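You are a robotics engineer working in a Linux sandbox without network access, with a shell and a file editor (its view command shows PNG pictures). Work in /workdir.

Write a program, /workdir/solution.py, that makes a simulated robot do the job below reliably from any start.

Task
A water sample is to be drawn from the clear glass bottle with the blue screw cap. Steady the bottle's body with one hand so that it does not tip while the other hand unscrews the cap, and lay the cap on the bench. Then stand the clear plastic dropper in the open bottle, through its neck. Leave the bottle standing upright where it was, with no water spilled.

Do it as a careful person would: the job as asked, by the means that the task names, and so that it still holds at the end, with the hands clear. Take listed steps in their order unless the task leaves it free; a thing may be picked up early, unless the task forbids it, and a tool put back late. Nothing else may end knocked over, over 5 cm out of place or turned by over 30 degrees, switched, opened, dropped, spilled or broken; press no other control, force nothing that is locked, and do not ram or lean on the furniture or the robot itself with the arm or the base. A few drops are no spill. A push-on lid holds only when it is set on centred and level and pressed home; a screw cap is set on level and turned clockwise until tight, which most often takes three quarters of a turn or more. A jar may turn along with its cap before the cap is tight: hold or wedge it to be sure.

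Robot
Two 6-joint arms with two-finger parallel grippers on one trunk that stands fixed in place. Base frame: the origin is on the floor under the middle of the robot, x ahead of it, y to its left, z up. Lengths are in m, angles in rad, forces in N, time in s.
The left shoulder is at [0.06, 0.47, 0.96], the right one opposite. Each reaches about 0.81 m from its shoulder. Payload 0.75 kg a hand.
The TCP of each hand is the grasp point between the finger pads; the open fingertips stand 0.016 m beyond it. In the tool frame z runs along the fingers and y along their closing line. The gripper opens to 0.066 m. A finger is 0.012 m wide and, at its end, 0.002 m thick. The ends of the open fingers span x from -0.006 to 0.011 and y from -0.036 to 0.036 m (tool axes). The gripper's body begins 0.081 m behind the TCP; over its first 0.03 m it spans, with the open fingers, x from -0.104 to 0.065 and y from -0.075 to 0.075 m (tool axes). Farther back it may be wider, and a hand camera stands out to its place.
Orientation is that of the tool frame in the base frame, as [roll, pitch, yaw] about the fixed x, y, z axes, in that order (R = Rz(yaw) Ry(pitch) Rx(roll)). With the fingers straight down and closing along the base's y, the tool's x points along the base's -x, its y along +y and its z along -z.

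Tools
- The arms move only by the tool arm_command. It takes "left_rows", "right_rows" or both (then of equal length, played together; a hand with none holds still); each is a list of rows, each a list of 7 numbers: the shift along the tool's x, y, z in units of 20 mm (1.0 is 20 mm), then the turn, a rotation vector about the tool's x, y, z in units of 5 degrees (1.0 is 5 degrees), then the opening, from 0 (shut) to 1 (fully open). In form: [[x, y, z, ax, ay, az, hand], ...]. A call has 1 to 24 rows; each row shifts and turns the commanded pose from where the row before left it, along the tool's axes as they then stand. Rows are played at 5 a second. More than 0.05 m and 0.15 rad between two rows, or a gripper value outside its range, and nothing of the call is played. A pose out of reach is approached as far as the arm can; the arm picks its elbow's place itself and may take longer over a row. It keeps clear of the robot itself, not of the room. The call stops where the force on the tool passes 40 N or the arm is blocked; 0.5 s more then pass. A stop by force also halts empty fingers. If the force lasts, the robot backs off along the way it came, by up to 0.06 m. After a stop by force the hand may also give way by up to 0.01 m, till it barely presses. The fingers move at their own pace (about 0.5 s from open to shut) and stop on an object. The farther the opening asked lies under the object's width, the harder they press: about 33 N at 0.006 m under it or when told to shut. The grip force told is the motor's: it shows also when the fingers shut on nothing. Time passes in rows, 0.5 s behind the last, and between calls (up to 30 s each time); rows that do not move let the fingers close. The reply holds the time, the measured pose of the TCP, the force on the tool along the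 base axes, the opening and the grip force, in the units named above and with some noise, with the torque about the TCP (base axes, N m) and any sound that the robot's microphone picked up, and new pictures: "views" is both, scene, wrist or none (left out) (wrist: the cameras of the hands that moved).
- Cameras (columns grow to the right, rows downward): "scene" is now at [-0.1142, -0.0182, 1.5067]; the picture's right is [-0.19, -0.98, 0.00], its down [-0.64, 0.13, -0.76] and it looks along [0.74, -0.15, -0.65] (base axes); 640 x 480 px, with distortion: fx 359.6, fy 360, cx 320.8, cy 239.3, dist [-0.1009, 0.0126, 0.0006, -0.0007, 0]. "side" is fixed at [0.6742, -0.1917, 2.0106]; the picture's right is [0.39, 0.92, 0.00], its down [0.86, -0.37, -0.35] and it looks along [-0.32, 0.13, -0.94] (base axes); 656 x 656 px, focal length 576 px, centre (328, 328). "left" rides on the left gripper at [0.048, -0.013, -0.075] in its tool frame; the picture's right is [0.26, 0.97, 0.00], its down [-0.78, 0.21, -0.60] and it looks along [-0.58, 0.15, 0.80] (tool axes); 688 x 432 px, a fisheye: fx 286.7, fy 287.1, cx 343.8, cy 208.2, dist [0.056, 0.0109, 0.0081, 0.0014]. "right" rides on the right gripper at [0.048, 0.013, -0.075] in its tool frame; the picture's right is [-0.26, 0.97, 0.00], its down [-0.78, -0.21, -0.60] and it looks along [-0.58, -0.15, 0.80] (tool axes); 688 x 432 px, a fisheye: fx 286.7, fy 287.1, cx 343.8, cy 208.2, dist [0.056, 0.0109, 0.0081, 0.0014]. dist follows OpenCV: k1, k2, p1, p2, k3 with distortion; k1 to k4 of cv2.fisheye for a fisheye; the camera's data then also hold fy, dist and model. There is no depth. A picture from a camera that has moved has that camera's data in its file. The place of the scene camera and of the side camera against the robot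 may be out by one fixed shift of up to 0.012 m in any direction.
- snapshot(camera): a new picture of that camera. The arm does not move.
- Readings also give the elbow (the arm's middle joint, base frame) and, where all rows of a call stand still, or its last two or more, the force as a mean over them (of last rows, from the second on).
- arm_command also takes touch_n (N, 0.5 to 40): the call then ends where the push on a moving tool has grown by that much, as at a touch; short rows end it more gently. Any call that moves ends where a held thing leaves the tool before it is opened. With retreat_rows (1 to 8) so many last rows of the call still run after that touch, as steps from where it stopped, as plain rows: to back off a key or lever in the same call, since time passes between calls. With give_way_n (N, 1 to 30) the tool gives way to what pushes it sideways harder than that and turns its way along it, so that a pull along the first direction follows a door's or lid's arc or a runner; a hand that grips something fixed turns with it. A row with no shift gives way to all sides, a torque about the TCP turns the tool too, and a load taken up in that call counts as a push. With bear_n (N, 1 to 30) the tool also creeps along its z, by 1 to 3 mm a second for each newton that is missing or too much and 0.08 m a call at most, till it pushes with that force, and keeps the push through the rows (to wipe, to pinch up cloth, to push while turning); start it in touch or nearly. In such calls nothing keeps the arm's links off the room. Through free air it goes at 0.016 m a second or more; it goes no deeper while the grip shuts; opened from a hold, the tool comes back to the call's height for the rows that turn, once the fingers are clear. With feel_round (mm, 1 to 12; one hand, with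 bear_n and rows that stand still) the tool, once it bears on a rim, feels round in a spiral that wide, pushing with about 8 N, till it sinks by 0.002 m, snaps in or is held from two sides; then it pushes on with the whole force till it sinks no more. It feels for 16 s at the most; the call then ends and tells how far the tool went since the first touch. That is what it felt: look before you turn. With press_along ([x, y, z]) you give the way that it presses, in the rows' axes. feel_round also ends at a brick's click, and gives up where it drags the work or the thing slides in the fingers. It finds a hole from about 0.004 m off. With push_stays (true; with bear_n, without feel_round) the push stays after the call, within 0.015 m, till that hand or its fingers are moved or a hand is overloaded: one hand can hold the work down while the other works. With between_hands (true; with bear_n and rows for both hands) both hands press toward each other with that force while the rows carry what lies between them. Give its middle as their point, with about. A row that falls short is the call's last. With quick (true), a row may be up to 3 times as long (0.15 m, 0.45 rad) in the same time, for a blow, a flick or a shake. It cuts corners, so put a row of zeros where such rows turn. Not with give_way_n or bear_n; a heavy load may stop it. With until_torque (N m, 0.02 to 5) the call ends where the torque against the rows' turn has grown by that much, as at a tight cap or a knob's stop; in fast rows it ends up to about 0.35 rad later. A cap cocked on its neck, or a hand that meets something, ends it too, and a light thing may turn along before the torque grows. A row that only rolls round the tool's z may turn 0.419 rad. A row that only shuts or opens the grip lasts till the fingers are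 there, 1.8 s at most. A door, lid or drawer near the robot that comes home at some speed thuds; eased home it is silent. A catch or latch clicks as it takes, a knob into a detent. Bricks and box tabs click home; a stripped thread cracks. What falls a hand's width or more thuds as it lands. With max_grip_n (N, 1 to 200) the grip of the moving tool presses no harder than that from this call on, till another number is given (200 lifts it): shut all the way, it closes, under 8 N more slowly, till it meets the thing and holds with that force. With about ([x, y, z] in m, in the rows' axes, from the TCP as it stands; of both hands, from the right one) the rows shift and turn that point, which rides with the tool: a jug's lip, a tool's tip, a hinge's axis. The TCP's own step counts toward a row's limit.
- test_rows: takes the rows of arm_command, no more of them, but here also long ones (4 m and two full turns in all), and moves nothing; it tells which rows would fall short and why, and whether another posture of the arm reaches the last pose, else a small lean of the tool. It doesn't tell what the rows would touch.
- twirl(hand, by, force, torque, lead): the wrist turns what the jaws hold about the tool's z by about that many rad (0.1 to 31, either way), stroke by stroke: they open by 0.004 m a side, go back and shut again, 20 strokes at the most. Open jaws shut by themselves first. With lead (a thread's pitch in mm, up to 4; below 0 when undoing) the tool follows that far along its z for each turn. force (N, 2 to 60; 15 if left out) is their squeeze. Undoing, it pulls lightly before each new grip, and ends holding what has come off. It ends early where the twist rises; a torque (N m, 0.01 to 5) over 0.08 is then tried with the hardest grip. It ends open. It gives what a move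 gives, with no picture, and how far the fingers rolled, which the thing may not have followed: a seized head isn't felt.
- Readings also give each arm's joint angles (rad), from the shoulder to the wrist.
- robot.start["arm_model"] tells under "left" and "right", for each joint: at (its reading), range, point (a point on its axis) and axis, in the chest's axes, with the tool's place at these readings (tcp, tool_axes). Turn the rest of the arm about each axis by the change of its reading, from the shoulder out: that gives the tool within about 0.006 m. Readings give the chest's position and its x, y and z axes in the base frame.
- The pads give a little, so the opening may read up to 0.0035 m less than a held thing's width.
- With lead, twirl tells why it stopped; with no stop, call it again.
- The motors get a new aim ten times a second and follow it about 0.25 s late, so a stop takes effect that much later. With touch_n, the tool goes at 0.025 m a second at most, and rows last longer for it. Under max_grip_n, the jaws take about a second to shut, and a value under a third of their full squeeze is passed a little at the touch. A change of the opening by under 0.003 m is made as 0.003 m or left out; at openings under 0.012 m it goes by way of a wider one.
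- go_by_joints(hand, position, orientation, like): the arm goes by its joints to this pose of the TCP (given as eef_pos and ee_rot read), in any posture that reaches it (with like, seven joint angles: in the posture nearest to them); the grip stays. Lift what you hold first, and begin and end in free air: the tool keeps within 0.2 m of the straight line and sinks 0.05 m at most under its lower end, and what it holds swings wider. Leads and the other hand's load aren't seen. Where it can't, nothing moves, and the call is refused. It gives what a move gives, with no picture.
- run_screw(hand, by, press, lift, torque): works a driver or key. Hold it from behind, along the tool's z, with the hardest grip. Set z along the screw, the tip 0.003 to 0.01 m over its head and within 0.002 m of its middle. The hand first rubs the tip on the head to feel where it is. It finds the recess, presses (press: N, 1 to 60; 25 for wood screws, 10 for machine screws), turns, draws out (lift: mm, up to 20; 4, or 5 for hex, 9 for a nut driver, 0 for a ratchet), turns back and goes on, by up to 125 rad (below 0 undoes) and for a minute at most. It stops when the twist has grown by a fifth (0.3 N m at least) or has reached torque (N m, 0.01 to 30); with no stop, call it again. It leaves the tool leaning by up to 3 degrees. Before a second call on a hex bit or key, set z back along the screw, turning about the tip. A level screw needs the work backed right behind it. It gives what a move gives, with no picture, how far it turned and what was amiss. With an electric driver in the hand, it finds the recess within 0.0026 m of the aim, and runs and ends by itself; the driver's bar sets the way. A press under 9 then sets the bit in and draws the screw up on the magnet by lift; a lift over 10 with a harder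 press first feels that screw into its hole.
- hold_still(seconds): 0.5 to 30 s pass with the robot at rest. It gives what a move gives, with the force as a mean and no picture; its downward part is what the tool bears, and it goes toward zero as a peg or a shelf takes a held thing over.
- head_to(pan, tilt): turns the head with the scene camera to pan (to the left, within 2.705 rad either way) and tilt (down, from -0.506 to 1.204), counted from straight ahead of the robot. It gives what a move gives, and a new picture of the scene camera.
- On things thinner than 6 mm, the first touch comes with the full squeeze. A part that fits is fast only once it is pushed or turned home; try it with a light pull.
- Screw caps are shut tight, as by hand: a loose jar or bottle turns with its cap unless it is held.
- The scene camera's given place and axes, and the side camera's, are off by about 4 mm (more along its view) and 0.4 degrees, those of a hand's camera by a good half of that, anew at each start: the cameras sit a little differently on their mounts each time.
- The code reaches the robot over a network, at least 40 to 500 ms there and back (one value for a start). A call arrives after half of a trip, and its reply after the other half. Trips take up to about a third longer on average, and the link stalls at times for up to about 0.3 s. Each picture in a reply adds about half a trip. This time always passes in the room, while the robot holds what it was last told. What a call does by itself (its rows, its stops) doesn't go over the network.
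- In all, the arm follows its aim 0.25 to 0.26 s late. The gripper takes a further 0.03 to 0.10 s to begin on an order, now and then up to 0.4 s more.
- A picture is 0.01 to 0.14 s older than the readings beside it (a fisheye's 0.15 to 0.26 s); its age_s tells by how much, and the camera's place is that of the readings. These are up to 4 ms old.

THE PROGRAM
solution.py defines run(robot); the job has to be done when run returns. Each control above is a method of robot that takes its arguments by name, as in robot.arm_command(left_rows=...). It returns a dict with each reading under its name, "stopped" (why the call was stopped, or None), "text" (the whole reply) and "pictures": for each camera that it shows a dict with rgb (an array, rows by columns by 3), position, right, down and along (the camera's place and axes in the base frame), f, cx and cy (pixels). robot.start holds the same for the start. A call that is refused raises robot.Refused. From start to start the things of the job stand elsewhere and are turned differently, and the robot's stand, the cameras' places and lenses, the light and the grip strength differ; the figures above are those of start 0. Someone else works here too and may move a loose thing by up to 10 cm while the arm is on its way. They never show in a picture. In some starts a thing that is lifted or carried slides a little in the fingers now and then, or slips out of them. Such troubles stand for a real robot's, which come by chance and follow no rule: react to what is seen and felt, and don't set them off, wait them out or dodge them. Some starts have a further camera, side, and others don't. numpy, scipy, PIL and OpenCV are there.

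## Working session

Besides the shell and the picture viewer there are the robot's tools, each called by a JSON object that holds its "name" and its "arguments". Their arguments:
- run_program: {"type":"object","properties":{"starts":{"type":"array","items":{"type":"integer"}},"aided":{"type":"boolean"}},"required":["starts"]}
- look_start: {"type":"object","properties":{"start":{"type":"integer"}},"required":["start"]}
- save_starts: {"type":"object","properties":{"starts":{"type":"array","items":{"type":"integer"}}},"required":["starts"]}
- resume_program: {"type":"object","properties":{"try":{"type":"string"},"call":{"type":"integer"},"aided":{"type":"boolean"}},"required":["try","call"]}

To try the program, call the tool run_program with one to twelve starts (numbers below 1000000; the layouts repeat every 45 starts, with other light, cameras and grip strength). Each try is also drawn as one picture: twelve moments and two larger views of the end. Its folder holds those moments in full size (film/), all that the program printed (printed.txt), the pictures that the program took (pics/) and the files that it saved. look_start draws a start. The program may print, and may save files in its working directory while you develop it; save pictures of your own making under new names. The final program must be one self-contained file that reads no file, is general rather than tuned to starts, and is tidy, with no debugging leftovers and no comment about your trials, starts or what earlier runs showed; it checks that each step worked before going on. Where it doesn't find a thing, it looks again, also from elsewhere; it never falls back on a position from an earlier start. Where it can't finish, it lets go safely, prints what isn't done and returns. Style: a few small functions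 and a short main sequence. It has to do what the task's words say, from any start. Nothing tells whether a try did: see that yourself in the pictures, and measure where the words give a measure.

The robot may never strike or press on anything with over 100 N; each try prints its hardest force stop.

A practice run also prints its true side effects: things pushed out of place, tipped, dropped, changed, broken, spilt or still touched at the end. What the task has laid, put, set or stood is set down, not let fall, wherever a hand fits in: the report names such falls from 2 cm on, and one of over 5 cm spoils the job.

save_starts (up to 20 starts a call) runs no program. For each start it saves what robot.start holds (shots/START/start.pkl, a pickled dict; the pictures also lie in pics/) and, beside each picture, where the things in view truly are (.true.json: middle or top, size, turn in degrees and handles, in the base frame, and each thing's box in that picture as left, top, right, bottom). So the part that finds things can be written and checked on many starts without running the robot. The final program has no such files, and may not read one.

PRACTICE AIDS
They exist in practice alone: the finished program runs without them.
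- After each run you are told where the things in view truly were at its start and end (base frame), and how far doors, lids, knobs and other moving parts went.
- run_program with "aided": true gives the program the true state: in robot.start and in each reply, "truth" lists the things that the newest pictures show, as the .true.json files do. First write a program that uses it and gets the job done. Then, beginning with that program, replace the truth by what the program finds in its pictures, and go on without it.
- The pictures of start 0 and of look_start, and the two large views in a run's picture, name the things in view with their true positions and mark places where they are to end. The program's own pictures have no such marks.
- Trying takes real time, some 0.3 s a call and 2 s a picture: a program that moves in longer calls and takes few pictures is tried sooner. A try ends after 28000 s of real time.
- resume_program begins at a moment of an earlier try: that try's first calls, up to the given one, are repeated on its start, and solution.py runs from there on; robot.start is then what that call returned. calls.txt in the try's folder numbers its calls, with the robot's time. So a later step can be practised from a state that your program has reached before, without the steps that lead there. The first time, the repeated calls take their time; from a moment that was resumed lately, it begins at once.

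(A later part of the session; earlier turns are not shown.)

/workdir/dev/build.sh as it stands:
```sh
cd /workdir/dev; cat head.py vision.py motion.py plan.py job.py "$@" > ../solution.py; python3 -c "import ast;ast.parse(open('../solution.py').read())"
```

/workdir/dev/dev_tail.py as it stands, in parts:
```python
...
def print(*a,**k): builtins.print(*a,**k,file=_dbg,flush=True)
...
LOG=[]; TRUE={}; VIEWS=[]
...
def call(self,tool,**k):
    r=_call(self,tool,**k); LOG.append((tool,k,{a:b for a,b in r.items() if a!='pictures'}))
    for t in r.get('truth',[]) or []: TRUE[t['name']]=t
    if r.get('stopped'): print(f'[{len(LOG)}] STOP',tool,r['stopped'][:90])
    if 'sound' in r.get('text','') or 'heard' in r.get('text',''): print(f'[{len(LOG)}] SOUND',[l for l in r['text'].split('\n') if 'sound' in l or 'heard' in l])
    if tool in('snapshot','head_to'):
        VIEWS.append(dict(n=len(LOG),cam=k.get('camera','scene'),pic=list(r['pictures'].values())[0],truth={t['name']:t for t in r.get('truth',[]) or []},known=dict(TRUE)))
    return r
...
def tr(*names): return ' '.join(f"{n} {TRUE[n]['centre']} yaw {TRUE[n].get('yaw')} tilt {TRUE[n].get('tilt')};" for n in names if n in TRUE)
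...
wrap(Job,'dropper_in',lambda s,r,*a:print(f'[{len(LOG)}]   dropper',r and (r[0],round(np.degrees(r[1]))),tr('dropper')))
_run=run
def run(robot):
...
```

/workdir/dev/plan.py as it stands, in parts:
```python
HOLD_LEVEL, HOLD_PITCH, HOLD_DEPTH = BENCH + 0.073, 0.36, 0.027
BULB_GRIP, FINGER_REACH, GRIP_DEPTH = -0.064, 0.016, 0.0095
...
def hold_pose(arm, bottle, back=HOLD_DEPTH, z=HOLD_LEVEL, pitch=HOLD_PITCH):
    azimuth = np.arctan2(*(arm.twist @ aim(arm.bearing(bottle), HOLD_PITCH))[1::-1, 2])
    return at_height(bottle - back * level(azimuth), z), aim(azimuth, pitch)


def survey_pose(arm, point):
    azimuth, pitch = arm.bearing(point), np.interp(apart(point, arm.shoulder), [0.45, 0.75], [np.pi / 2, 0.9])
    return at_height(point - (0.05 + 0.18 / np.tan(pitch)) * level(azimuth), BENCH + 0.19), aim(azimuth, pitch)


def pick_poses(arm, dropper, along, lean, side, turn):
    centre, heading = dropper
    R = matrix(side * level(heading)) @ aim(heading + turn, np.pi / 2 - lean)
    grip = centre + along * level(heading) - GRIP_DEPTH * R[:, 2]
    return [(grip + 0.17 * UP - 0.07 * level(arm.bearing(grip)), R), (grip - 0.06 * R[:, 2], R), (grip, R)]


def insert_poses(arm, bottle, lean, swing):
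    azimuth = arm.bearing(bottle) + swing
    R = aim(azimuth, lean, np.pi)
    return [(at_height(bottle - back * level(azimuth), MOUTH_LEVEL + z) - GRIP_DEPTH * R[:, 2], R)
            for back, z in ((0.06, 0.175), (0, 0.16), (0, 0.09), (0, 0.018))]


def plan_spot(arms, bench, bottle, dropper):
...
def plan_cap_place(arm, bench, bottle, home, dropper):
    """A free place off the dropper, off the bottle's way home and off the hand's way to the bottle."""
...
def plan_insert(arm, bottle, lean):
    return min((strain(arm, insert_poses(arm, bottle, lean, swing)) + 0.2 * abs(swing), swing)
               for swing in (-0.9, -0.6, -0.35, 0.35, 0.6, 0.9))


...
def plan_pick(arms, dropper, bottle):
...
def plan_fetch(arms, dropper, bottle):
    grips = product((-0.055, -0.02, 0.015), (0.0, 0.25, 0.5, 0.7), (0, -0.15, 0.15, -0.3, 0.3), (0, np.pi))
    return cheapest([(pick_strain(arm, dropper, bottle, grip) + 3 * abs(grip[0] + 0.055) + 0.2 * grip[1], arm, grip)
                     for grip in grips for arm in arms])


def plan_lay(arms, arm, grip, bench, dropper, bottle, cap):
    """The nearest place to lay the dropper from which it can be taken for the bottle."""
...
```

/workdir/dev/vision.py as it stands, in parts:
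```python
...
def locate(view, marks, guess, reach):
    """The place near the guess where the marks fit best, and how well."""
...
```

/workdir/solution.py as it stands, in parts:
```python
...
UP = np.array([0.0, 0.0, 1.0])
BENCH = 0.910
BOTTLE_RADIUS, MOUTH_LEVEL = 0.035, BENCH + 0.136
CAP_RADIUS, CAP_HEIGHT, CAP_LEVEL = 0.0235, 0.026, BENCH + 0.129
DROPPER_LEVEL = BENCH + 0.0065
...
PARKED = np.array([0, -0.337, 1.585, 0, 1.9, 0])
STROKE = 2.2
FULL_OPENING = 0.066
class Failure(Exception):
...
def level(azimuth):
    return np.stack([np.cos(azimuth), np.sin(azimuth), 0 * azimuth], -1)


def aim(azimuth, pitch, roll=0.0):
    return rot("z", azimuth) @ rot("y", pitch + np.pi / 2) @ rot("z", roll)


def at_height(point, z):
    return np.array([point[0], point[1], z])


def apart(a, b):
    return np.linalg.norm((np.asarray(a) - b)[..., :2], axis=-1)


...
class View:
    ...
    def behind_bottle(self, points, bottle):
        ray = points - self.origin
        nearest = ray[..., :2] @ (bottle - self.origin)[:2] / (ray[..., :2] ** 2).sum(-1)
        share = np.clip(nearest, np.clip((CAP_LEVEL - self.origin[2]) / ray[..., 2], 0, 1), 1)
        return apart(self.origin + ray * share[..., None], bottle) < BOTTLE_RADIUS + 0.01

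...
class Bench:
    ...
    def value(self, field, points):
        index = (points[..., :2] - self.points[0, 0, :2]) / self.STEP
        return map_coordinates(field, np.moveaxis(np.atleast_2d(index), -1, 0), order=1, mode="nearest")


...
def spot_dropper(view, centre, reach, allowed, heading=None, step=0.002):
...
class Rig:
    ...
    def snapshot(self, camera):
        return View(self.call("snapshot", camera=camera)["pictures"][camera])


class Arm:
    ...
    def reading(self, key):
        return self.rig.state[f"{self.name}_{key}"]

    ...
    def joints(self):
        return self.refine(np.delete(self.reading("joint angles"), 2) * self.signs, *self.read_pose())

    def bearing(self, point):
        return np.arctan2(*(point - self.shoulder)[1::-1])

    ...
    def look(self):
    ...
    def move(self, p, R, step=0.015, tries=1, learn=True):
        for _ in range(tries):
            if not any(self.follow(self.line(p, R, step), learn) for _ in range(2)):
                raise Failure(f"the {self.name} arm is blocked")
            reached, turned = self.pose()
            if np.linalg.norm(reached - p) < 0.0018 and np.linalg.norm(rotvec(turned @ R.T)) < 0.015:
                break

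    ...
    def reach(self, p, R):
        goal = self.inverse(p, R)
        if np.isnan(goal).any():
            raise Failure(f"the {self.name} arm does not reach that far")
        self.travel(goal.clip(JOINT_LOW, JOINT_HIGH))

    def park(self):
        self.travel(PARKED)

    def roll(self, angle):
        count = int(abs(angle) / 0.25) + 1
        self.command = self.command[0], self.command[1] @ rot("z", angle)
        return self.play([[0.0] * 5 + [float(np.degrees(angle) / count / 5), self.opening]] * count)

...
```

```bash
cd /workdir/dev
python3 - <<'E'
s=open('plan.py').read()
s=s.replace("HOLD_LEVEL, HOLD_PITCH, HOLD_DEPTH = BENCH + 0.073, 0.36, 0.027","HOLD_LEVEL, NECK_LEVEL, HOLD_PITCH, HOLD_DEPTH = BENCH + 0.093, BENCH + 0.116, 0.1, 0.005")
s=s.replace('''def insert_poses(arm, bottle, lean, swing):
    azimuth = arm.bearing(bottle) + swing
    R = aim(azimuth, lean, np.pi)
    return [(at_height(bottle - back * level(azimuth), MOUTH_LEVEL + z) - GRIP_DEPTH * R[:, 2], R)
            for back, z in ((0.06, 0.175), (0, 0.16), (0, 0.09), (0, 0.018))]
''','''def insert_poses(arm, bottle, lean, swing):
    R = aim(arm.bearing(bottle) + swing, lean, np.pi)
    return [(at_height(bottle, MOUTH_LEVEL + z) - GRIP_DEPTH * R[:, 2], R) for z in (0.18, 0.16, 0.09, 0.018)]
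''')
open('plan.py','w').write(s)
E
cat > job.py <<'E'
class Job:
    def __init__(self, robot):
        self.rig = Rig(robot)
        self.arms = [Arm(self.rig, "left"), Arm(self.rig, "right")]
        self.bench = self.bottle = self.home = self.dropper = self.cap = None
        self.carrier = self.keeper = self.twister = None
        self.capped = True

    def head_views(self):
        yield self.rig.snapshot("scene")
        for pan, tilt in ((0.35, 0.8), (-0.35, 0.8), (0.0, 0.72)):
            yield View(self.rig.call("head_to", pan=pan, tilt=tilt)["pictures"]["scene"])

    def bottle_in(self, view, guess, reach):
        found, score = locate(view, capped_marks if self.capped else open_marks, guess, reach)
        print("   bottle score %.2f" % score, found)
        return found if score > (0.45 if self.capped else 0.36) else None

    def dropper_in(self, view, centre, reach, heading=None):
        return spot_dropper(view, centre, reach, lambda points: self.bench.value(self.bench.bare, points)
                            & ~view.behind_bottle(points, self.bottle), heading)

    def find_bottle(self):
        for view in self.head_views():
            found = self.bottle_in(view, np.array([0.5, 0, CAP_LEVEL]), [0.26, 0.38])
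            if found is not None:
                self.bottle = at_height(found, CAP_LEVEL)
                self.bench = self.bench or Bench(view, self.bottle)
                return
        raise Failure("the bottle is not in sight")

    def find_dropper(self):
        for view in self.head_views():
            self.dropper = self.dropper_in(view, np.array([0.45, 0, DROPPER_LEVEL]), [0.2, 0.36])
            if self.dropper is not None:
                return
        raise Failure("the dropper is not in sight")

    def sight_bottle(self, arm, reach, ranged=True):
        view = arm.look()
        found = self.bottle_in(view, self.bottle, reach)
        if found is None:
            raise Failure("the bottle is not where it was seen")
        if ranged:
            arm.shift[2] += CAP_LEVEL - found[2]
        else:
            found = view.origin + (found - view.origin) * apart(self.bottle, view.origin) / apart(found, view.origin)
        self.bottle = at_height(found, CAP_LEVEL)

    def take_bottle(self, arm):
        self.leave_bottle()
        arm.reach(*hold_pose(arm, self.bottle, 0.17, 1.12, 0.8))
        self.sight_bottle(arm, 0.045)
        arm.move(*hold_pose(arm, self.bottle, 0.1, 1.1, 0.7), tries=2)
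        self.sight_bottle(arm, 0.02)
        arm.move(*hold_pose(arm, self.bottle, 0.06, NECK_LEVEL), tries=2)
        if self.capped:
            self.sight_bottle(arm, 0.012, ranged=False)
        else:
            arm.look()
        self.keeper = arm
        arm.move(*hold_pose(arm, self.bottle, z=NECK_LEVEL), step=0.008, tries=2)
        self.grip_bottle()

    def grip_bottle(self):
        """Shuts the hand on the body just under the shoulder, where it is as wide as the open hand."""
        arm, z = self.keeper, HOLD_LEVEL
        for _ in range(3):
            arm.grip(FULL_OPENING)
            arm.move(*hold_pose(arm, self.bottle, z=z), step=0.003, learn=False)
            width = arm.grip(0)
            if width > 0.058:
                return
            if width < 0.03:
                break
            z -= 0.064 - width
        raise Failure("the bottle is not in the hand")

    def held_bottle(self):
        p, R = self.keeper.pose()
        return at_height(p + HOLD_DEPTH * R[:, 2], CAP_LEVEL)

    def slide_bottle(self, goal):
        arm = self.keeper
        if apart(self.bottle, goal) > 0.012:
            arm.move(*hold_pose(arm, goal, z=arm.pose()[0][2] + 0.003), step=0.006, learn=False)
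            self.bottle = self.held_bottle()
        if arm.reading("width") < 0.03:
            raise Failure("the bottle slipped from the hand")

    def leave_bottle(self):
        if self.keeper is not None:
            arm, self.bottle, self.keeper = self.keeper, self.held_bottle(), None
            arm.grip(FULL_OPENING)
            arm.move(*hold_pose(arm, self.bottle, z=NECK_LEVEL + 0.004), step=0.005)
            arm.move(*hold_pose(arm, self.bottle, 0.06, NECK_LEVEL + 0.004), step=0.008)
            arm.move(*hold_pose(arm, self.bottle, 0.12, 1.13, 0.7))
            arm.park()

    def centre_over_cap(self, arm, roll):
        azimuth = arm.bearing(self.bottle)
        arm.reach(at_height(self.bottle - 0.07 * level(azimuth), 1.13), aim(azimuth, np.pi / 2))
        self.sight_bottle(arm, 0.045)
        arm.move(at_height(self.bottle, 1.085), aim(azimuth, np.pi / 2, roll), step=0.025, tries=2)
        self.sight_bottle(arm, 0.02)
        arm.move(at_height(self.bottle, CAP_LEVEL + 0.007), aim(azimuth, np.pi / 2, roll), step=0.01, tries=3)

    def cap_lifts_off(self, arm):
        (p, R), held = arm.pose(), self.keeper.pose()[0]
        arm.move(p + 0.015 * UP, R, step=0.004, learn=False)
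        if arm.reading("width") > 0.04 and (arm.pose()[0] - p - self.keeper.pose()[0] + held)[2] > 0.009:
            return True
        arm.grip(0.058)
        arm.move(p, R, step=0.004, tries=3)
        return False

    def unscrew(self, arm):
        self.centre_over_cap(arm, STROKE / 2 - 1.2 * arm.side)
        for stroke in range(12):
            if not 0.04 < arm.grip(0) < 0.052:
                raise Failure("the cap is not in the hand")
            arm.roll(-STROKE)
            if self.keeper.reading("width") < 0.05:
                raise Failure("the bottle slipped from the hand")
            if stroke >= 3 and self.cap_lifts_off(arm):
                self.capped, self.twister = False, arm
                p, R = arm.pose()
                arm.move(p + 0.03 * UP, R, step=0.006)
                arm.move(p + 0.05 * UP - 0.11 * level(arm.bearing(p)), aim(arm.bearing(p), np.pi / 2))
                return
            arm.grip(0.058)
            arm.roll(STROKE)
        raise Failure("the cap does not come off")

    def open_bottle(self):
        self.find_bottle()
        self.find_dropper()
        spot, carrier, holder, twister = plan_spot(self.arms, self.bench, self.bottle, self.dropper)
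        print(spot, carrier.name, holder.name)
        self.take_bottle(carrier)
        if self.home is None:
            self.home, self.carrier = self.held_bottle(), carrier
        self.slide_bottle(spot)
        if holder is carrier:
            self.grip_bottle()
        else:
            self.take_bottle(holder)
        self.unscrew(twister)
        if holder is self.carrier:
            self.slide_bottle(self.home)
        self.leave_bottle()

    def lay_cap(self):
        arm = self.twister
        self.cap = plan_cap_place(arm, self.bench, self.bottle, self.home, self.dropper)
        R = aim(arm.bearing(self.cap), np.pi / 2)
        above = at_height(self.cap - 0.03 * level(arm.bearing(self.cap)), 1.1)
        arm.move(above, R, step=0.02)
        arm.move(at_height(self.cap, BENCH + 0.04), R, tries=2)
        arm.move(at_height(self.cap, BENCH + 0.012), R, step=0.004, learn=False)
        arm.grip(FULL_OPENING)
        arm.move(at_height(self.cap, BENCH + 0.06), R, step=0.01)
        arm.move(above, R)
        arm.park()

    def return_bottle(self):
        self.find_bottle()
        if apart(self.bottle, self.home) > 0.04:
            self.take_bottle(self.carrier)
            self.slide_bottle(self.home)
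            self.leave_bottle()

    def pick_dropper(self, arm, grip):
        arm.reach(*survey_pose(arm, self.dropper[0]))
        seen = self.dropper_in(arm.look(), self.dropper[0], 0.12)
        if seen is None or apart(seen[0], self.dropper[0]) > 0.045 or np.cos(seen[1] - self.dropper[1]) < 0.97:
            raise Failure("the dropper is not where it was seen")
        above, near, _ = pick_poses(arm, seen, *grip)
        arm.reach(*above)
        arm.move(*near, tries=2)
        self.dropper = self.dropper_in(arm.look(), seen[0], 0.02, seen[1])
        if self.dropper is None:
            raise Failure("the dropper is not where it was seen")
        p, R = pick_poses(arm, self.dropper, *grip)[2]
        arm.grip(0.036)
        arm.move(p + 0.015 * UP, R, tries=3)
        arm.move(p - 0.006 * UP, R, step=0.005, learn=False)
        arm.grip(0)
        arm.move(p + 0.04 * UP, R, step=0.008)
        arm.look()
        if arm.reading("width") < 0.003:
            raise Failure("the dropper is not in the hand")

    def shift_dropper(self):
        _, arm, grip = plan_fetch(self.arms, self.dropper, self.bottle)
        print('fetch', arm.name, grip)
        self.pick_dropper(arm, grip)
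        place = plan_lay(self.arms, arm, grip, self.bench, self.dropper, self.bottle, self.cap) or self.dropper
        print('lay', place)
        above, near, (p, R) = pick_poses(arm, place, *grip)
        arm.move(p + 0.04 * UP, R)
        arm.move(p - 0.003 * UP, R, step=0.005, learn=False)
        arm.grip(0.036)
        arm.move(*near, step=0.01)
        arm.move(*above)
        arm.grip(FULL_OPENING)
        arm.park()

    def aim_dropper(self, arm, lean, swing):
        for aside in (0.03, 0.055, 0.005):
            p, R = insert_poses(arm, self.bottle, lean, swing)[0]
            arm.move(p - aside * arm.side * R[:, 1], R, tries=2)
            found = self.bottle_in(arm.look(), self.bottle, 0.045)
            if found is not None:
                self.bottle = at_height(found, CAP_LEVEL)
                return
        raise Failure("the bottle is not where it was seen")

    def stand_dropper(self):
        for _ in range(3):
            self.find_dropper()
            cost, arm, grip = plan_pick(self.arms, self.dropper, self.bottle)
            print('pick', cost, arm.name, grip)
            if cost < 1:
                break
            self.shift_dropper()
        self.pick_dropper(arm, grip)
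        arm.move(*pick_poses(arm, self.dropper, *grip)[0])
        lean, swing = grip[1], plan_insert(arm, self.bottle, grip[1])[1]
        arm.reach(*insert_poses(arm, self.bottle, lean, swing)[0])
        self.aim_dropper(arm, lean, swing)
        self.aim_dropper(arm, lean, swing)
        poses = insert_poses(arm, self.bottle, lean + 0.05, swing)
        for pose in poses[1:]:
            arm.move(*pose, step=0.006, tries=2)
            arm.look()
            show_tip()
        arm.grip(0.04)
        p, R = poses[-1]
        arm.move(p + 0.04 * UP - 0.03 * R[:, 2], R, step=0.008)
        arm.grip(FULL_OPENING)
        arm.look()
        arm.move(p + 0.12 * UP - 0.06 * R[:, 2], R)
        arm.look()
        arm.park()

    def let_go(self):
        self.leave_bottle()
        for arm in self.arms:
            if np.abs(arm.joints() - PARKED).max() > 0.2:
                arm.grip(FULL_OPENING)
                p, R = arm.pose()
                arm.move(at_height(p, max(p[2], 1.12)), R)
                arm.park()


def run(robot):
    job = Job(robot)
    for step in (job.open_bottle, job.lay_cap, job.return_bottle, job.stand_dropper):
        for _ in range(3):
            try:
                step()
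                break
            except Failure as failure:
                print("FAILURE", failure)
                job.let_go()
        else:
            return
    job.rig.snapshot("scene")
E
python3 - <<'E'
s=open('/workdir/dev/dev_tail.py').read()
s=s.replace("    for t in r.get('truth',[]) or []: TRUE[t['name']]=t\n","""    for t in r.get('truth',[]) or []:
        o=TRUE.get(t['name'])
        if o and np.linalg.norm(np.subtract(o['centre'],t['centre']))>0.01: print(f'[{len(LOG)}]      ~~',t['name'],o['centre'],'->',t['centre'],t.get('yaw'),t.get('tilt'))
        TRUE[t['name']]=t
""")
s=s.replace("_run=run","""def show_tip():
    d=TRUE.get('dropper'); b=TRUE.get('lab bottle')
    if d and b:
        y,t=np.radians([d['yaw'],d['tilt']]); ax=np.array([np.cos(y)*np.cos(t),np.sin(y)*np.cos(t),-np.sin(t)])
        tip=np.array(d['centre'])+0.0775*ax
        print('      TIP',np.round((tip-at_height(b['centre'],MOUTH_LEVEL))*1e3),'BULB',np.round((tip-0.13*ax-at_height(b['centre'],MOUTH_LEVEL))*1e3),tr('dropper','lab bottle'))
_run=run""")
open('/workdir/dev/dev_tail.py','w').write(s)
E
sh build.sh dev_tail.py; python3 -m pyflakes ../solution.py 2>/dev/null | head
```

```text
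(no output)
```

{"name": "run_program", "arguments": {"starts": [0,1,2,3,4,5,6,7,8,9,10,11], "aided": true}}

```text
start 0: the program ran to its end; ended at 137 s after 62 calls; force stops 0; side effects: lab bottle was pushed out of place; picture: runs/011_start0/film.png
truly, at the start (base frame, m): lab bottle middle [0.563, -0.11, 0.978], turned 121.0 degrees; dropper middle [0.458, -0.015, 0.917], turned 115.0 degrees; bench scale tare button middle [0.534, 0.495, 0.929], slid to -0.0 (shut 0.0, open 0.002); sampling spoon middle [0.586, 0.374, 0.914], turned 5.0 degrees; bench scale middle [0.62, 0.55, 0.919], turned -90.0 degrees; nail brush middle [0.58, 0.28, 0.927], turned 0.0 degrees
truly, at the end (base frame, m): lab bottle middle [0.434, -0.194, 0.978], turned 122.0 degrees; dropper middle [0.458, -0.015, 0.917], turned 115.0 degrees; cap middle [0.434, -0.194, 1.039], turned 122.0 degrees; bench scale tare button middle [0.534, 0.495, 0.929], slid to -0.0 (shut 0.0, open 0.002); bench scale middle [0.62, 0.55, 0.919], turned -90.0 degrees; sampling spoon middle [0.586, 0.374, 0.914], turned 5.0 degrees; nail brush middle [0.58, 0.28, 0.927], turned 0.0 degrees
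truly, parts that move: bench scale tare button slides from 0 (shut) to 2 (open) mm: -0 at the start, -0 to -0 on the way, -0 at the end

start 1: the program ran to its end; ended at 222 s after 109 calls; force stops 1, the hardest at 40 N; side effects: none; picture: runs/011_start1/film.png
truly, at the start (base frame, m): lab bottle middle [0.506, 0.038, 0.978], turned 149.0 degrees; dropper middle [0.416, -0.122, 0.917], turned 160.0 degrees; bench scale tare button middle [0.534, 0.495, 0.929], slid to -0.0 (shut 0.0, open 0.002); sampling spoon middle [0.586, 0.374, 0.914], turned 5.0 degrees; bench scale middle [0.62, 0.55, 0.919], turned -90.0 degrees; nail brush middle [0.58, 0.28, 0.927], turned 0.0 degrees; soil core middle [0.562, 0.742, 0.939], turned -91.0 degrees
truly, at the end (base frame, m): lab bottle middle [0.504, 0.036, 0.978], turned 151.0 degrees; dropper middle [0.5, 0.033, 0.992], turned 56.0 degrees; bench scale tare button middle [0.534, 0.495, 0.929], slid to -0.0 (shut 0.0, open 0.002); sampling spoon middle [0.586, 0.374, 0.914], turned 5.0 degrees; bench scale middle [0.62, 0.55, 0.919], turned -90.0 degrees; nail brush middle [0.58, 0.28, 0.927], turned 0.0 degrees; soil core middle [0.562, 0.742, 0.939], turned -91.0 degrees
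truly, parts that move: bench scale tare button slides from 0 (shut) to 2 (open) mm: -0 at the start, -0 to -0 on the way, -0 at the end

start 2: the program ran to its end; ended at 86 s after 41 calls; force stops 0; side effects: none; picture: runs/011_start2/film.png
truly, at the start (base frame, m): lab bottle middle [0.569, -0.119, 0.978], turned 94.0 degrees; dropper middle [0.499, -0.015, 0.917], turned 24.0 degrees; bench scale tare button middle [0.534, 0.395, 0.929], slid to -0.0 (shut 0.0, open 0.002); soil core middle [0.562, 0.642, 0.939], turned -91.0 degrees; bench scale middle [0.62, 0.45, 0.919], turned -90.0 degrees; soil core middle [0.562, 0.72, 0.939], turned -98.0 degrees; soil core middle [0.638, 0.642, 0.939], turned -70.0 degrees; sampling spoon middle [0.586, 0.274, 0.914], turned 5.0 degrees
truly, at the end (base frame, m): lab bottle middle [0.569, -0.119, 0.978], turned 94.0 degrees; dropper middle [0.499, -0.015, 0.917], turned 24.0 degrees; bench scale tare button middle [0.534, 0.395, 0.929], slid to -0.0 (shut 0.0, open 0.002); soil core middle [0.562, 0.642, 0.939], turned -91.0 degrees; bench scale middle [0.62, 0.45, 0.919], turned -90.0 degrees; soil core middle [0.562, 0.72, 0.939], turned -98.0 degrees; soil core middle [0.638, 0.642, 0.939], turned -70.0 degrees; sampling spoon middle [0.586, 0.274, 0.914], turned 5.0 degrees
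truly, parts that move: bench scale tare button slides from 0 (shut) to 2 (open) mm: -0 at the start, -0 to -0 on the way, -0 at the end

start 3: the program ran to its end; ended at 183 s after 95 calls; force stops 2, the hardest at 44 N; side effects: none; picture: runs/011_start3/film.png
truly, at the start (base frame, m): lab bottle middle [0.442, -0.071, 0.978], turned -7.0 degrees; dropper middle [0.324, -0.253, 0.917], turned 37.0 degrees; bench scale tare button middle [0.534, 0.445, 0.929], slid to -0.0 (shut 0.0, open 0.002); bench scale middle [0.62, 0.5, 0.919], turned -90.0 degrees; soil core middle [0.562, 0.692, 0.939], turned -91.0 degrees; sampling spoon middle [0.586, 0.324, 0.914], turned 5.0 degrees; nail brush middle [0.58, 0.23, 0.927], turned 0.0 degrees; cap middle [0.442, -0.071, 1.039], turned -7.0 degrees
truly, at the end (base frame, m): lab bottle middle [0.44, -0.07, 0.978], turned -6.0 degrees; dropper middle [0.44, -0.074, 0.992], turned 79.0 degrees; bench scale tare button middle [0.534, 0.445, 0.929], slid to -0.0 (shut 0.0, open 0.002); bench scale middle [0.62, 0.5, 0.919], turned -90.0 degrees; soil core middle [0.562, 0.692, 0.939], turned -91.0 degrees; sampling spoon middle [0.586, 0.324, 0.914], turned 5.0 degrees; nail brush middle [0.58, 0.23, 0.927], turned 0.0 degrees
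truly, parts that move: bench scale tare button slides from 0 (shut) to 2 (open) mm: -0 at the start, -0 to -0 on the way, -0 at the end

start 4: the program ran to its end; ended at 307 s after 153 calls; force stops 1, the hardest at 40 N; side effects: none; picture: runs/011_start4/film.png
truly, at the start (base frame, m): lab bottle middle [0.474, 0.109, 0.978], turned 106.0 degrees; dropper middle [0.415, 0.014, 0.917], turned 180.0 degrees; bench scale tare button middle [0.534, 0.595, 0.929], slid to -0.0 (shut 0.0, open 0.002); nail brush middle [0.58, 0.38, 0.927], turned 0.0 degrees; sampling spoon middle [0.586, 0.474, 0.914], turned 5.0 degrees; sponge middle [0.57, 0.28, 0.926]; cap middle [0.474, 0.109, 1.039], turned 106.0 degrees; bench scale middle [0.62, 0.65, 0.919], turned -90.0 degrees
truly, at the end (base frame, m): lab bottle middle [0.47, 0.109, 0.978], turned 106.0 degrees; dropper middle [0.471, 0.109, 0.992], turned -137.0 degrees; bench scale tare button middle [0.534, 0.595, 0.929], slid to -0.0 (shut 0.0, open 0.002); nail brush middle [0.58, 0.38, 0.927], turned 0.0 degrees; sampling spoon middle [0.586, 0.474, 0.914], turned 5.0 degrees; sponge middle [0.57, 0.28, 0.926]; cap middle [0.331, 0.126, 0.923], turned 113.0 degrees; bench scale middle [0.62, 0.65, 0.919], turned -90.0 degrees
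truly, parts that move: bench scale tare button slides from 0 (shut) to 2 (open) mm: -0 at the start, -0 to -0 on the way, -0 at the end

start 5: the program ran to its end; ended at 92 s after 41 calls; force stops 0; side effects: none; picture: runs/011_start5/film.png
truly, at the start (base frame, m): lab bottle middle [0.581, -0.107, 0.978], turned -24.0 degrees; dropper middle [0.428, 0.096, 0.917], turned 117.0 degrees; bench scale tare button middle [0.534, 0.495, 0.929], slid to -0.0 (shut 0.0, open 0.002); sampling spoon middle [0.586, 0.374, 0.914], turned 5.0 degrees; bench scale middle [0.62, 0.55, 0.919], turned -90.0 degrees; nail brush middle [0.58, 0.28, 0.927], turned 0.0 degrees; soil core middle [0.562, 0.742, 0.939], turned -91.0 degrees
truly, at the end (base frame, m): lab bottle middle [0.581, -0.107, 0.978], turned -24.0 degrees; dropper middle [0.428, 0.096, 0.917], turned 117.0 degrees; bench scale tare button middle [0.534, 0.495, 0.929], slid to -0.0 (shut 0.0, open 0.002); sampling spoon middle [0.586, 0.374, 0.914], turned 5.0 degrees; bench scale middle [0.62, 0.55, 0.919], turned -90.0 degrees; nail brush middle [0.58, 0.28, 0.927], turned 0.0 degrees; soil core middle [0.562, 0.742, 0.939], turned -91.0 degrees
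truly, parts that move: bench scale tare button slides from 0 (shut) to 2 (open) mm: -0 at the start, -0 to -0 on the way, -0 at the end

start 6: the program ran to its end; ended at 88 s after 42 calls; force stops 0; side effects: none; picture: runs/011_start6/film.png
truly, at the start (base frame, m): lab bottle middle [0.494, -0.036, 0.978], turned -178.0 degrees; dropper middle [0.373, -0.026, 0.917], turned -66.0 degrees; bench scale tare button middle [0.534, 0.545, 0.929], slid to -0.0 (shut 0.0, open 0.002); nail brush middle [0.58, 0.33, 0.927], turned 0.0 degrees; sampling spoon middle [0.586, 0.424, 0.914], turned 5.0 degrees; bench scale middle [0.62, 0.6, 0.919], turned -90.0 degrees; sponge middle [0.57, 0.23, 0.926]
truly, at the end (base frame, m): lab bottle middle [0.494, -0.036, 0.978], turned -178.0 degrees; dropper middle [0.373, -0.026, 0.917], turned -66.0 degrees; bench scale tare button middle [0.534, 0.545, 0.929], slid to -0.0 (shut 0.0, open 0.002); nail brush middle [0.58, 0.33, 0.927], turned 0.0 degrees; sampling spoon middle [0.586, 0.424, 0.914], turned 5.0 degrees; bench scale middle [0.62, 0.6, 0.919], turned -90.0 degrees; sponge middle [0.57, 0.23, 0.926]
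truly, parts that move: bench scale tare button slides from 0 (shut) to 2 (open) mm: -0 at the start, -0 to -0 on the way, -0 at the end

start 7: the program ran to its end; ended at 198 s after 86 calls; force stops 0; side effects: none; picture: runs/011_start7/film.png
truly, at the start (base frame, m): lab bottle middle [0.403, 0.007, 0.978], turned -27.0 degrees; dropper middle [0.295, -0.122, 0.917], turned 11.0 degrees; bench scale tare button middle [0.534, 0.395, 0.929], slid to -0.0 (shut 0.0, open 0.002); soil core middle [0.562, 0.642, 0.939], turned -91.0 degrees; bench scale middle [0.62, 0.45, 0.919], turned -90.0 degrees; soil core middle [0.562, 0.72, 0.939], turned -98.0 degrees; soil core middle [0.638, 0.642, 0.939], turned -70.0 degrees; sampling spoon middle [0.586, 0.274, 0.914], turned 5.0 degrees
truly, at the end (base frame, m): lab bottle middle [0.396, 0.032, 0.978], turned -53.0 degrees; dropper middle [0.295, -0.122, 0.917], turned 11.0 degrees; bench scale tare button middle [0.534, 0.395, 0.929], slid to -0.0 (shut 0.0, open 0.002); cap middle [0.396, 0.032, 1.039], turned -53.0 degrees; soil core middle [0.562, 0.642, 0.939], turned -91.0 degrees; bench scale middle [0.62, 0.45, 0.919], turned -90.0 degrees; soil core middle [0.562, 0.72, 0.939], turned -98.0 degrees; soil core middle [0.638, 0.642, 0.939], turned -70.0 degrees; sampling spoon middle [0.586, 0.274, 0.914], turned 5.0 degrees
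truly, parts that move: bench scale tare button slides from 0 (shut) to 2 (open) mm: -0 at the start, -0 to -0 on the way, -0 at the end

start 8: the program ran to its end; ended at 88 s after 42 calls; force stops 0; side effects: none; picture: runs/011_start8/film.png
truly, at the start (base frame, m): lab bottle middle [0.521, 0.074, 0.978], turned 135.0 degrees; dropper middle [0.376, 0.081, 0.917], turned 50.0 degrees; bench scale tare button middle [0.584, 0.495, 0.929], slid to -0.0 (shut 0.0, open 0.002); nail brush middle [0.63, 0.28, 0.927], turned 0.0 degrees; sampling spoon middle [0.636, 0.374, 0.914], turned 5.0 degrees; bench scale middle [0.67, 0.55, 0.919], turned -90.0 degrees
truly, at the end (base frame, m): lab bottle middle [0.521, 0.074, 0.978], turned 135.0 degrees; dropper middle [0.376, 0.081, 0.917], turned 50.0 degrees; sampling spoon middle [0.636, 0.374, 0.914], turned 5.0 degrees; nail brush middle [0.63, 0.28, 0.927], turned 0.0 degrees; bench scale middle [0.67, 0.55, 0.919], turned -90.0 degrees
truly, parts that move: bench scale tare button slides from 0 (shut) to 2 (open) mm: -0 at the start, -0 to -0 on the way, -0 at the end

start 9: the program ran to its end; ended at 82 s after 41 calls; force stops 0; side effects: none; picture: runs/011_start9/film.png
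truly, at the start (base frame, m): lab bottle middle [0.578, -0.128, 0.978], turned 83.0 degrees; dropper middle [0.413, -0.124, 0.917], turned -61.0 degrees; bench scale tare button middle [0.534, 0.495, 0.929], slid to -0.0 (shut 0.0, open 0.002); sampling spoon middle [0.586, 0.374, 0.914], turned 5.0 degrees; bench scale middle [0.62, 0.55, 0.919], turned -90.0 degrees; nail brush middle [0.58, 0.28, 0.927], turned 0.0 degrees; soil core middle [0.562, 0.742, 0.939], turned -91.0 degrees
truly, at the end (base frame, m): lab bottle middle [0.578, -0.128, 0.978], turned 83.0 degrees; dropper middle [0.413, -0.124, 0.917], turned -61.0 degrees; bench scale tare button middle [0.534, 0.495, 0.929], slid to -0.0 (shut 0.0, open 0.002); sampling spoon middle [0.586, 0.374, 0.914], turned 5.0 degrees; bench scale middle [0.62, 0.55, 0.919], turned -90.0 degrees; nail brush middle [0.58, 0.28, 0.927], turned 0.0 degrees; soil core middle [0.562, 0.742, 0.939], turned -91.0 degrees
truly, parts that move: bench scale tare button slides from 0 (shut) to 2 (open) mm: -0 at the start, -0 to -0 on the way, -0 at the end

start 10: the program ran to its end; ended at 87 s after 42 calls; force stops 0; side effects: none; picture: runs/011_start10/film.png
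truly, at the start (base frame, m): lab bottle middle [0.451, -0.039, 0.978], turned 29.0 degrees; dropper middle [0.447, -0.224, 0.917], turned -136.0 degrees; bench scale tare button middle [0.584, 0.495, 0.929], slid to -0.0 (shut 0.0, open 0.002); nail brush middle [0.63, 0.28, 0.927], turned 0.0 degrees; sampling spoon middle [0.636, 0.374, 0.914], turned 5.0 degrees; bench scale middle [0.67, 0.55, 0.919], turned -90.0 degrees
truly, at the end (base frame, m): lab bottle middle [0.451, -0.039, 0.978], turned 29.0 degrees; dropper middle [0.447, -0.224, 0.917], turned -136.0 degrees; bench scale tare button middle [0.584, 0.495, 0.929], slid to -0.0 (shut 0.0, open 0.002); nail brush middle [0.63, 0.28, 0.927], turned 0.0 degrees; sampling spoon middle [0.636, 0.374, 0.914], turned 5.0 degrees; bench scale middle [0.67, 0.55, 0.919], turned -90.0 degrees
truly, parts that move: bench scale tare button slides from 0 (shut) to 2 (open) mm: -0 at the start, -0 to -0 on the way, -0 at the end

start 11: the program ran to its end; ended at 88 s after 41 calls; force stops 0; side effects: none; picture: runs/011_start11/film.png
truly, at the start (base frame, m): lab bottle middle [0.587, -0.114, 0.978], turned 128.0 degrees; dropper middle [0.358, 0.05, 0.917], turned 34.0 degrees; bench scale tare button middle [0.584, 0.345, 0.929], slid to -0.0 (shut 0.0, open 0.002); soil core middle [0.612, 0.592, 0.939], turned -91.0 degrees; soil core middle [0.612, 0.67, 0.939], turned -98.0 degrees; bench scale middle [0.67, 0.4, 0.919], turned -90.0 degrees
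truly, at the end (base frame, m): lab bottle middle [0.587, -0.114, 0.978], turned 128.0 degrees; dropper middle [0.358, 0.05, 0.917], turned 34.0 degrees; bench scale tare button middle [0.584, 0.345, 0.929], slid to -0.0 (shut 0.0, open 0.002); soil core middle [0.612, 0.592, 0.939], turned -91.0 degrees; soil core middle [0.612, 0.67, 0.939], turned -98.0 degrees; bench scale middle [0.67, 0.4, 0.919], turned -90.0 degrees
truly, parts that move: bench scale tare button slides from 0 (shut) to 2 (open) mm: -0 at the start, -0 to -0 on the way, -0 at the end
```

```bash
cd /workdir; for s in 0 2 5 6 7 8 9 10 11; do echo == $s; grep -E "bottle|FAILURE|Trace|Error" runs/011_start$s/dbg.txt | grep -v '~~' | cut -c1-190 | head -14; done
```

```text
== 0
   bottle score 0.79 [ 0.576 -0.102  1.038]
   bottle score 0.78 [ 0.572 -0.102  1.037]
[4]   bottle [ 0.572 -0.102  1.039] mount [-0.254  0.96   2.226] shift 2.0 twist [-0.5 -1.3  2.1] lab bottle [0.563, -0.11, 0.978] yaw 121.0 tilt 0;
   bottle score 0.59 [ 0.573 -0.1    1.04 ]
[7]   bottle [ 0.573 -0.1    1.039] mount [-0.254  0.96   2.226] shift 1.5 twist [-0.6 -1.8  2.1] lab bottle [0.563, -0.11, 0.978] yaw 121.0 tilt 0;
   bottle score 0.43 [ 0.559 -0.104  1.04 ]
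FAILURE the bottle is not where it was seen
   bottle score 0.79 [ 0.576 -0.102  1.038]
   bottle score 0.79 [ 0.571 -0.101  1.041]
[18]   bottle [ 0.571 -0.101  1.039] mount [-0.27   0.541  1.756] shift 0.0 twist [-0.  -1.3  2.1] lab bottle [0.563, -0.11, 0.978] yaw 121.0 tilt 0;
   bottle score 0.62 [ 0.568 -0.104  1.038]
[21]   bottle [ 0.568 -0.104  1.039] mount [0.056 0.923 2.101] shift 1.0 twist [-0.6 -1.5  2. ] lab bottle [0.563, -0.11, 0.978] yaw 121.0 tilt 0;
   bottle score 0.41 [ 0.559 -0.104  1.04 ]
FAILURE the bottle is not where it was seen
== 2
   bottle score 0.79 [ 0.587 -0.128  1.038]
   bottle score 0.79 [ 0.571 -0.107  1.037]
[4]   bottle [ 0.571 -0.107  1.039] mount [-0.617 -2.127  2.33 ] shift 2.0 twist [1.9 1.1 0.1] lab bottle [0.569, -0.119, 0.978] yaw 94.0 tilt 0;
   bottle score 0.65 [ 0.568 -0.107  1.041]
[7]   bottle [ 0.568 -0.107  1.039] mount [-0.617 -2.127  2.33 ] shift 0.5 twist [ 2.   1.1 -0.2] lab bottle [0.569, -0.119, 0.978] yaw 94.0 tilt 0;
   bottle score 0.43 [ 0.562 -0.108  1.037]
FAILURE the bottle is not where it was seen
   bottle score 0.79 [ 0.587 -0.128  1.038]
   bottle score 0.80 [ 0.572 -0.105  1.038]
[18]   bottle [ 0.572 -0.105  1.039] mount [-0.617 -2.127  2.33 ] shift 2.0 twist [2.3 1.2 0.2] lab bottle [0.569, -0.119, 0.978] yaw 94.0 tilt 0;
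   bottle score 0.64 [ 0.569 -0.108  1.039]
[20]   bottle [ 0.569 -0.108  1.039] mount [-0.617 -2.127  2.33 ] shift 2.0 twist [ 1.8  1.1 -0.1] lab bottle [0.569, -0.119, 0.978] yaw 94.0 tilt 0;
   bottle score 0.41 [ 0.564 -0.108  1.039]
FAILURE the bottle is not where it was seen
== 5
   bottle score 0.68 [ 0.603 -0.111  1.039]
   bottle score 0.72 [ 0.598 -0.105  1.04 ]
[4]   bottle [ 0.598 -0.105  1.039] mount [ 1.251 -0.979  2.101] shift -0.5 twist [-0.6 -3.3  0.8] lab bottle [0.581, -0.107, 0.978] yaw -24.0 tilt 0;
   bottle score 0.64 [ 0.598 -0.108  1.036]
[7]   bottle [ 0.598 -0.108  1.039] mount [ 1.154 -1.19   2.123] shift 3.0 twist [-1.  -2.9  0.9] lab bottle [0.581, -0.107, 0.978] yaw -24.0 tilt 0;
   bottle score 0.43 [ 0.587 -0.111  1.042]
FAILURE the bottle is not where it was seen
   bottle score 0.69 [ 0.603 -0.111  1.039]
   bottle score 0.74 [ 0.598 -0.106  1.041]
[18]   bottle [ 0.598 -0.106  1.039] mount [ 0.8   -1.145  2.001] shift 1.0 twist [-0.9 -3.2  0.7] lab bottle [0.581, -0.107, 0.978] yaw -24.0 tilt 0;
   bottle score 0.62 [ 0.599 -0.107  1.038]
[21]   bottle [ 0.599 -0.107  1.039] mount [ 1.42  -0.948  2.003] shift 2.5 twist [-0.9 -3.1  0.9] lab bottle [0.581, -0.107, 0.978] yaw -24.0 tilt 0;
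   bottle score 0.42 [ 0.587 -0.111  1.041]
FAILURE the bottle is not where it was seen
== 6
   bottle score 0.69 [ 0.516 -0.038  1.038]
   bottle score 0.79 [ 0.492 -0.034  1.035]
[4]   bottle [ 0.492 -0.034  1.039] mount [-0.427  0.143  0.638] shift 4.5 twist [-2.2  0.6  1.3] lab bottle [0.494, -0.036, 0.978] yaw -178.0 tilt 0;
   bottle score 0.68 [ 0.497 -0.029  1.039]
[7]   bottle [ 0.497 -0.029  1.039] mount [-0.15   0.198  0.104] shift 4.5 twist [-1.8  0.3  1.1] lab bottle [0.494, -0.036, 0.978] yaw -178.0 tilt 0;
   bottle score 0.43 [ 0.486 -0.033  1.042]
FAILURE the bottle is not where it was seen
   bottle score 0.68 [ 0.517 -0.038  1.038]
   bottle score 0.79 [ 0.492 -0.033  1.04 ]
[18]   bottle [ 0.492 -0.033  1.039] mount [-0.15   0.198  0.104] shift 3.5 twist [-1.9  0.5  1.3] lab bottle [0.494, -0.036, 0.978] yaw -178.0 tilt 0;
   bottle score 0.68 [ 0.496 -0.028  1.039]
[21]   bottle [ 0.496 -0.028  1.039] mount [-0.2    0.162  0.57 ] shift 3.5 twist [-1.5  0.3  1.1] lab bottle [0.494, -0.036, 0.978] yaw -178.0 tilt 0;
   bottle score 0.44 [ 0.486 -0.033  1.041]
FAILURE the bottle is not where it was seen
== 7
   bottle score 0.80 [ 0.407 -0.001  1.039]
   bottle score 0.74 [0.409 0.018 1.038]
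[4]   bottle [0.409 0.018 1.039] mount [-0.715 -0.739 -1.22 ] shift 1.5 twist [ 4.2  2.9 -3.7] lab bottle [0.403, 0.007, 0.978] yaw -27.0 tilt 0;
   bottle score 0.62 [0.411 0.02  1.038]
[7]   bottle [0.411 0.02  1.039] mount [-0.038 -0.437 -0.98 ] shift 3.0 twist [ 4.6  2.9 -3.4] lab bottle [0.403, 0.007, 0.978] yaw -27.0 tilt 0;
   bottle score 0.54 [0.408 0.015 1.045]
[10]   bottle [0.412 0.02  1.039] mount [-0.038 -0.437 -0.98 ] shift 3.0 twist [ 4.5  3.2 -3.2] lab bottle [0.403, 0.007, 0.978] yaw -27.0 tilt 0;
FAILURE the bottle is not in the hand
   bottle score 0.78 [0.4   0.025 1.039]
   bottle score 0.71 [0.405 0.046 1.038]
[28]   bottle [0.405 0.046 1.039] mount [-0.038 -0.437 -0.98 ] shift 4.0 twist [ 4.3  3.6 -3. ] lab bottle [0.396, 0.032, 0.978] yaw -53.0 tilt 0;
   bottle score 0.55 [0.406 0.047 1.04 ]
[31]   bottle [0.406 0.047 1.039] mount [-0.038 -0.437 -0.98 ] shift 3.5 twist [ 4.8  3.6 -3.1] lab bottle [0.396, 0.032, 0.978] yaw -53.0 tilt 0;
   bottle score 0.56 [0.399 0.038 1.044]
== 8
   bottle score 0.78 [0.536 0.082 1.038]
   bottle score 0.73 [0.524 0.068 1.035]
[4]   bottle [0.524 0.068 1.039] mount [-1.851  0.064 -0.046] shift 4.0 twist [0.5 0.8 0.1] lab bottle [0.521, 0.074, 0.978] yaw 135.0 tilt 0;
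   bottle score 0.63 [0.526 0.068 1.038]
[7]   bottle [0.526 0.068 1.039] mount [-1.851  0.064 -0.046] shift 5.5 twist [0.7 1.  0.2] lab bottle [0.521, 0.074, 0.978] yaw 135.0 tilt 0;
   bottle score 0.42 [0.519 0.073 1.045]
FAILURE the bottle is not where it was seen
   bottle score 0.78 [0.536 0.082 1.038]
   bottle score 0.72 [0.525 0.07  1.041]
[18]   bottle [0.525 0.07  1.039] mount [-0.602  0.417 -1.185] shift 4.0 twist [0.6 0.8 0.3] lab bottle [0.521, 0.074, 0.978] yaw 135.0 tilt 0;
   bottle score 0.65 [0.525 0.069 1.038]
[21]   bottle [0.525 0.069 1.039] mount [-0.602  0.417 -1.185] shift 5.5 twist [0.7 1.  0.3] lab bottle [0.521, 0.074, 0.978] yaw 135.0 tilt 0;
   bottle score 0.41 [0.519 0.073 1.045]
FAILURE the bottle is not where it was seen
== 9
   bottle score 0.76 [ 0.61  -0.126  1.038]
   bottle score 0.76 [ 0.589 -0.129  1.04 ]
[4]   bottle [ 0.589 -0.129  1.039] mount [ 0.247 -2.102  3.271] shift -1.0 twist [-2.4 -2.9  2.2] lab bottle [0.578, -0.128, 0.978] yaw 83.0 tilt 0;
   bottle score 0.60 [ 0.592 -0.129  1.037]
[7]   bottle [ 0.592 -0.129  1.039] mount [-0.029 -2.036  3.098] shift 1.5 twist [-2.9 -3.2  2.2] lab bottle [0.578, -0.128, 0.978] yaw 83.0 tilt 0;
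   bottle score 0.43 [ 0.578 -0.131  1.042]
FAILURE the bottle is not where it was seen
   bottle score 0.77 [ 0.61  -0.126  1.038]
   bottle score 0.75 [ 0.589 -0.131  1.04 ]
[18]   bottle [ 0.589 -0.131  1.039] mount [-0.007 -2.519  3.118] shift 1.0 twist [-2.9 -2.9  2.1] lab bottle [0.578, -0.128, 0.978] yaw 83.0 tilt 0;
   bottle score 0.62 [ 0.592 -0.13   1.037]
[21]   bottle [ 0.592 -0.13   1.039] mount [-0.191 -2.256  3.335] shift 3.0 twist [-3.1 -3.   2.2] lab bottle [0.578, -0.128, 0.978] yaw 83.0 tilt 0;
   bottle score 0.43 [ 0.58  -0.132  1.043]
FAILURE the bottle is not where it was seen
== 10
   bottle score 0.79 [ 0.452 -0.034  1.038]
   bottle score 0.74 [ 0.457 -0.047  1.039]
[4]   bottle [ 0.457 -0.047  1.039] mount [-2.542 -0.236  0.728] shift 0.5 twist [ 0.8 -0.1  0.1] lab bottle [0.451, -0.039, 0.978] yaw 29.0 tilt 0;
   bottle score 0.56 [ 0.457 -0.053  1.041]
[7]   bottle [ 0.457 -0.053  1.039] mount [-2.542 -0.236  0.728] shift -1.0 twist [-0.4  0.3 -0.1] lab bottle [0.451, -0.039, 0.978] yaw 29.0 tilt 0;
   bottle score 0.43 [ 0.45  -0.039  1.041]
FAILURE the bottle is not where it was seen
   bottle score 0.79 [ 0.452 -0.034  1.039]
   bottle score 0.75 [ 0.456 -0.052  1.042]
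[18]   bottle [ 0.456 -0.052  1.039] mount [-1.968 -0.336  0.155] shift -3.5 twist [-0.2  0.2  0. ] lab bottle [0.451, -0.039, 0.978] yaw 29.0 tilt 0;
   bottle score 0.57 [ 0.453 -0.049  1.038]
[21]   bottle [ 0.453 -0.049  1.039] mount [-1.968 -0.336  0.155] shift -3.0 twist [-0.4  0.3  0. ] lab bottle [0.451, -0.039, 0.978] yaw 29.0 tilt 0;
   bottle score 0.44 [ 0.449 -0.039  1.037]
FAILURE the bottle is not where it was seen
== 11
   bottle score 0.81 [ 0.593 -0.103  1.038]
   bottle score 0.78 [ 0.587 -0.108  1.037]
[4]   bottle [ 0.587 -0.108  1.039] mount [0.599 0.707 1.164] shift 2.5 twist [ 0.4  2.  -0.9] lab bottle [0.587, -0.114, 0.978] yaw 128.0 tilt 0;
   bottle score 0.67 [ 0.588 -0.108  1.038]
[6]   bottle [ 0.588 -0.108  1.039] mount [0.599 0.707 1.164] shift 3.0 twist [ 0.6  2.2 -0.9] lab bottle [0.587, -0.114, 0.978] yaw 128.0 tilt 0;
   bottle score 0.41 [ 0.581 -0.111  1.044]
FAILURE the bottle is not where it was seen
   bottle score 0.81 [ 0.593 -0.103  1.038]
   bottle score 0.79 [ 0.586 -0.109  1.039]
[17]   bottle [ 0.586 -0.109  1.039] mount [1.2   0.872 0.414] shift 3.0 twist [ 0.4  2.1 -0.8] lab bottle [0.587, -0.114, 0.978] yaw 128.0 tilt 0;
   bottle score 0.66 [ 0.589 -0.108  1.039]
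[20]   bottle [ 0.589 -0.108  1.039] mount [1.2   0.872 0.414] shift 3.5 twist [ 0.5  2.1 -0.9] lab bottle [0.587, -0.114, 0.978] yaw 128.0 tilt 0;
   bottle score 0.42 [ 0.584 -0.111  1.047]
FAILURE the bottle is not where it was seen
```

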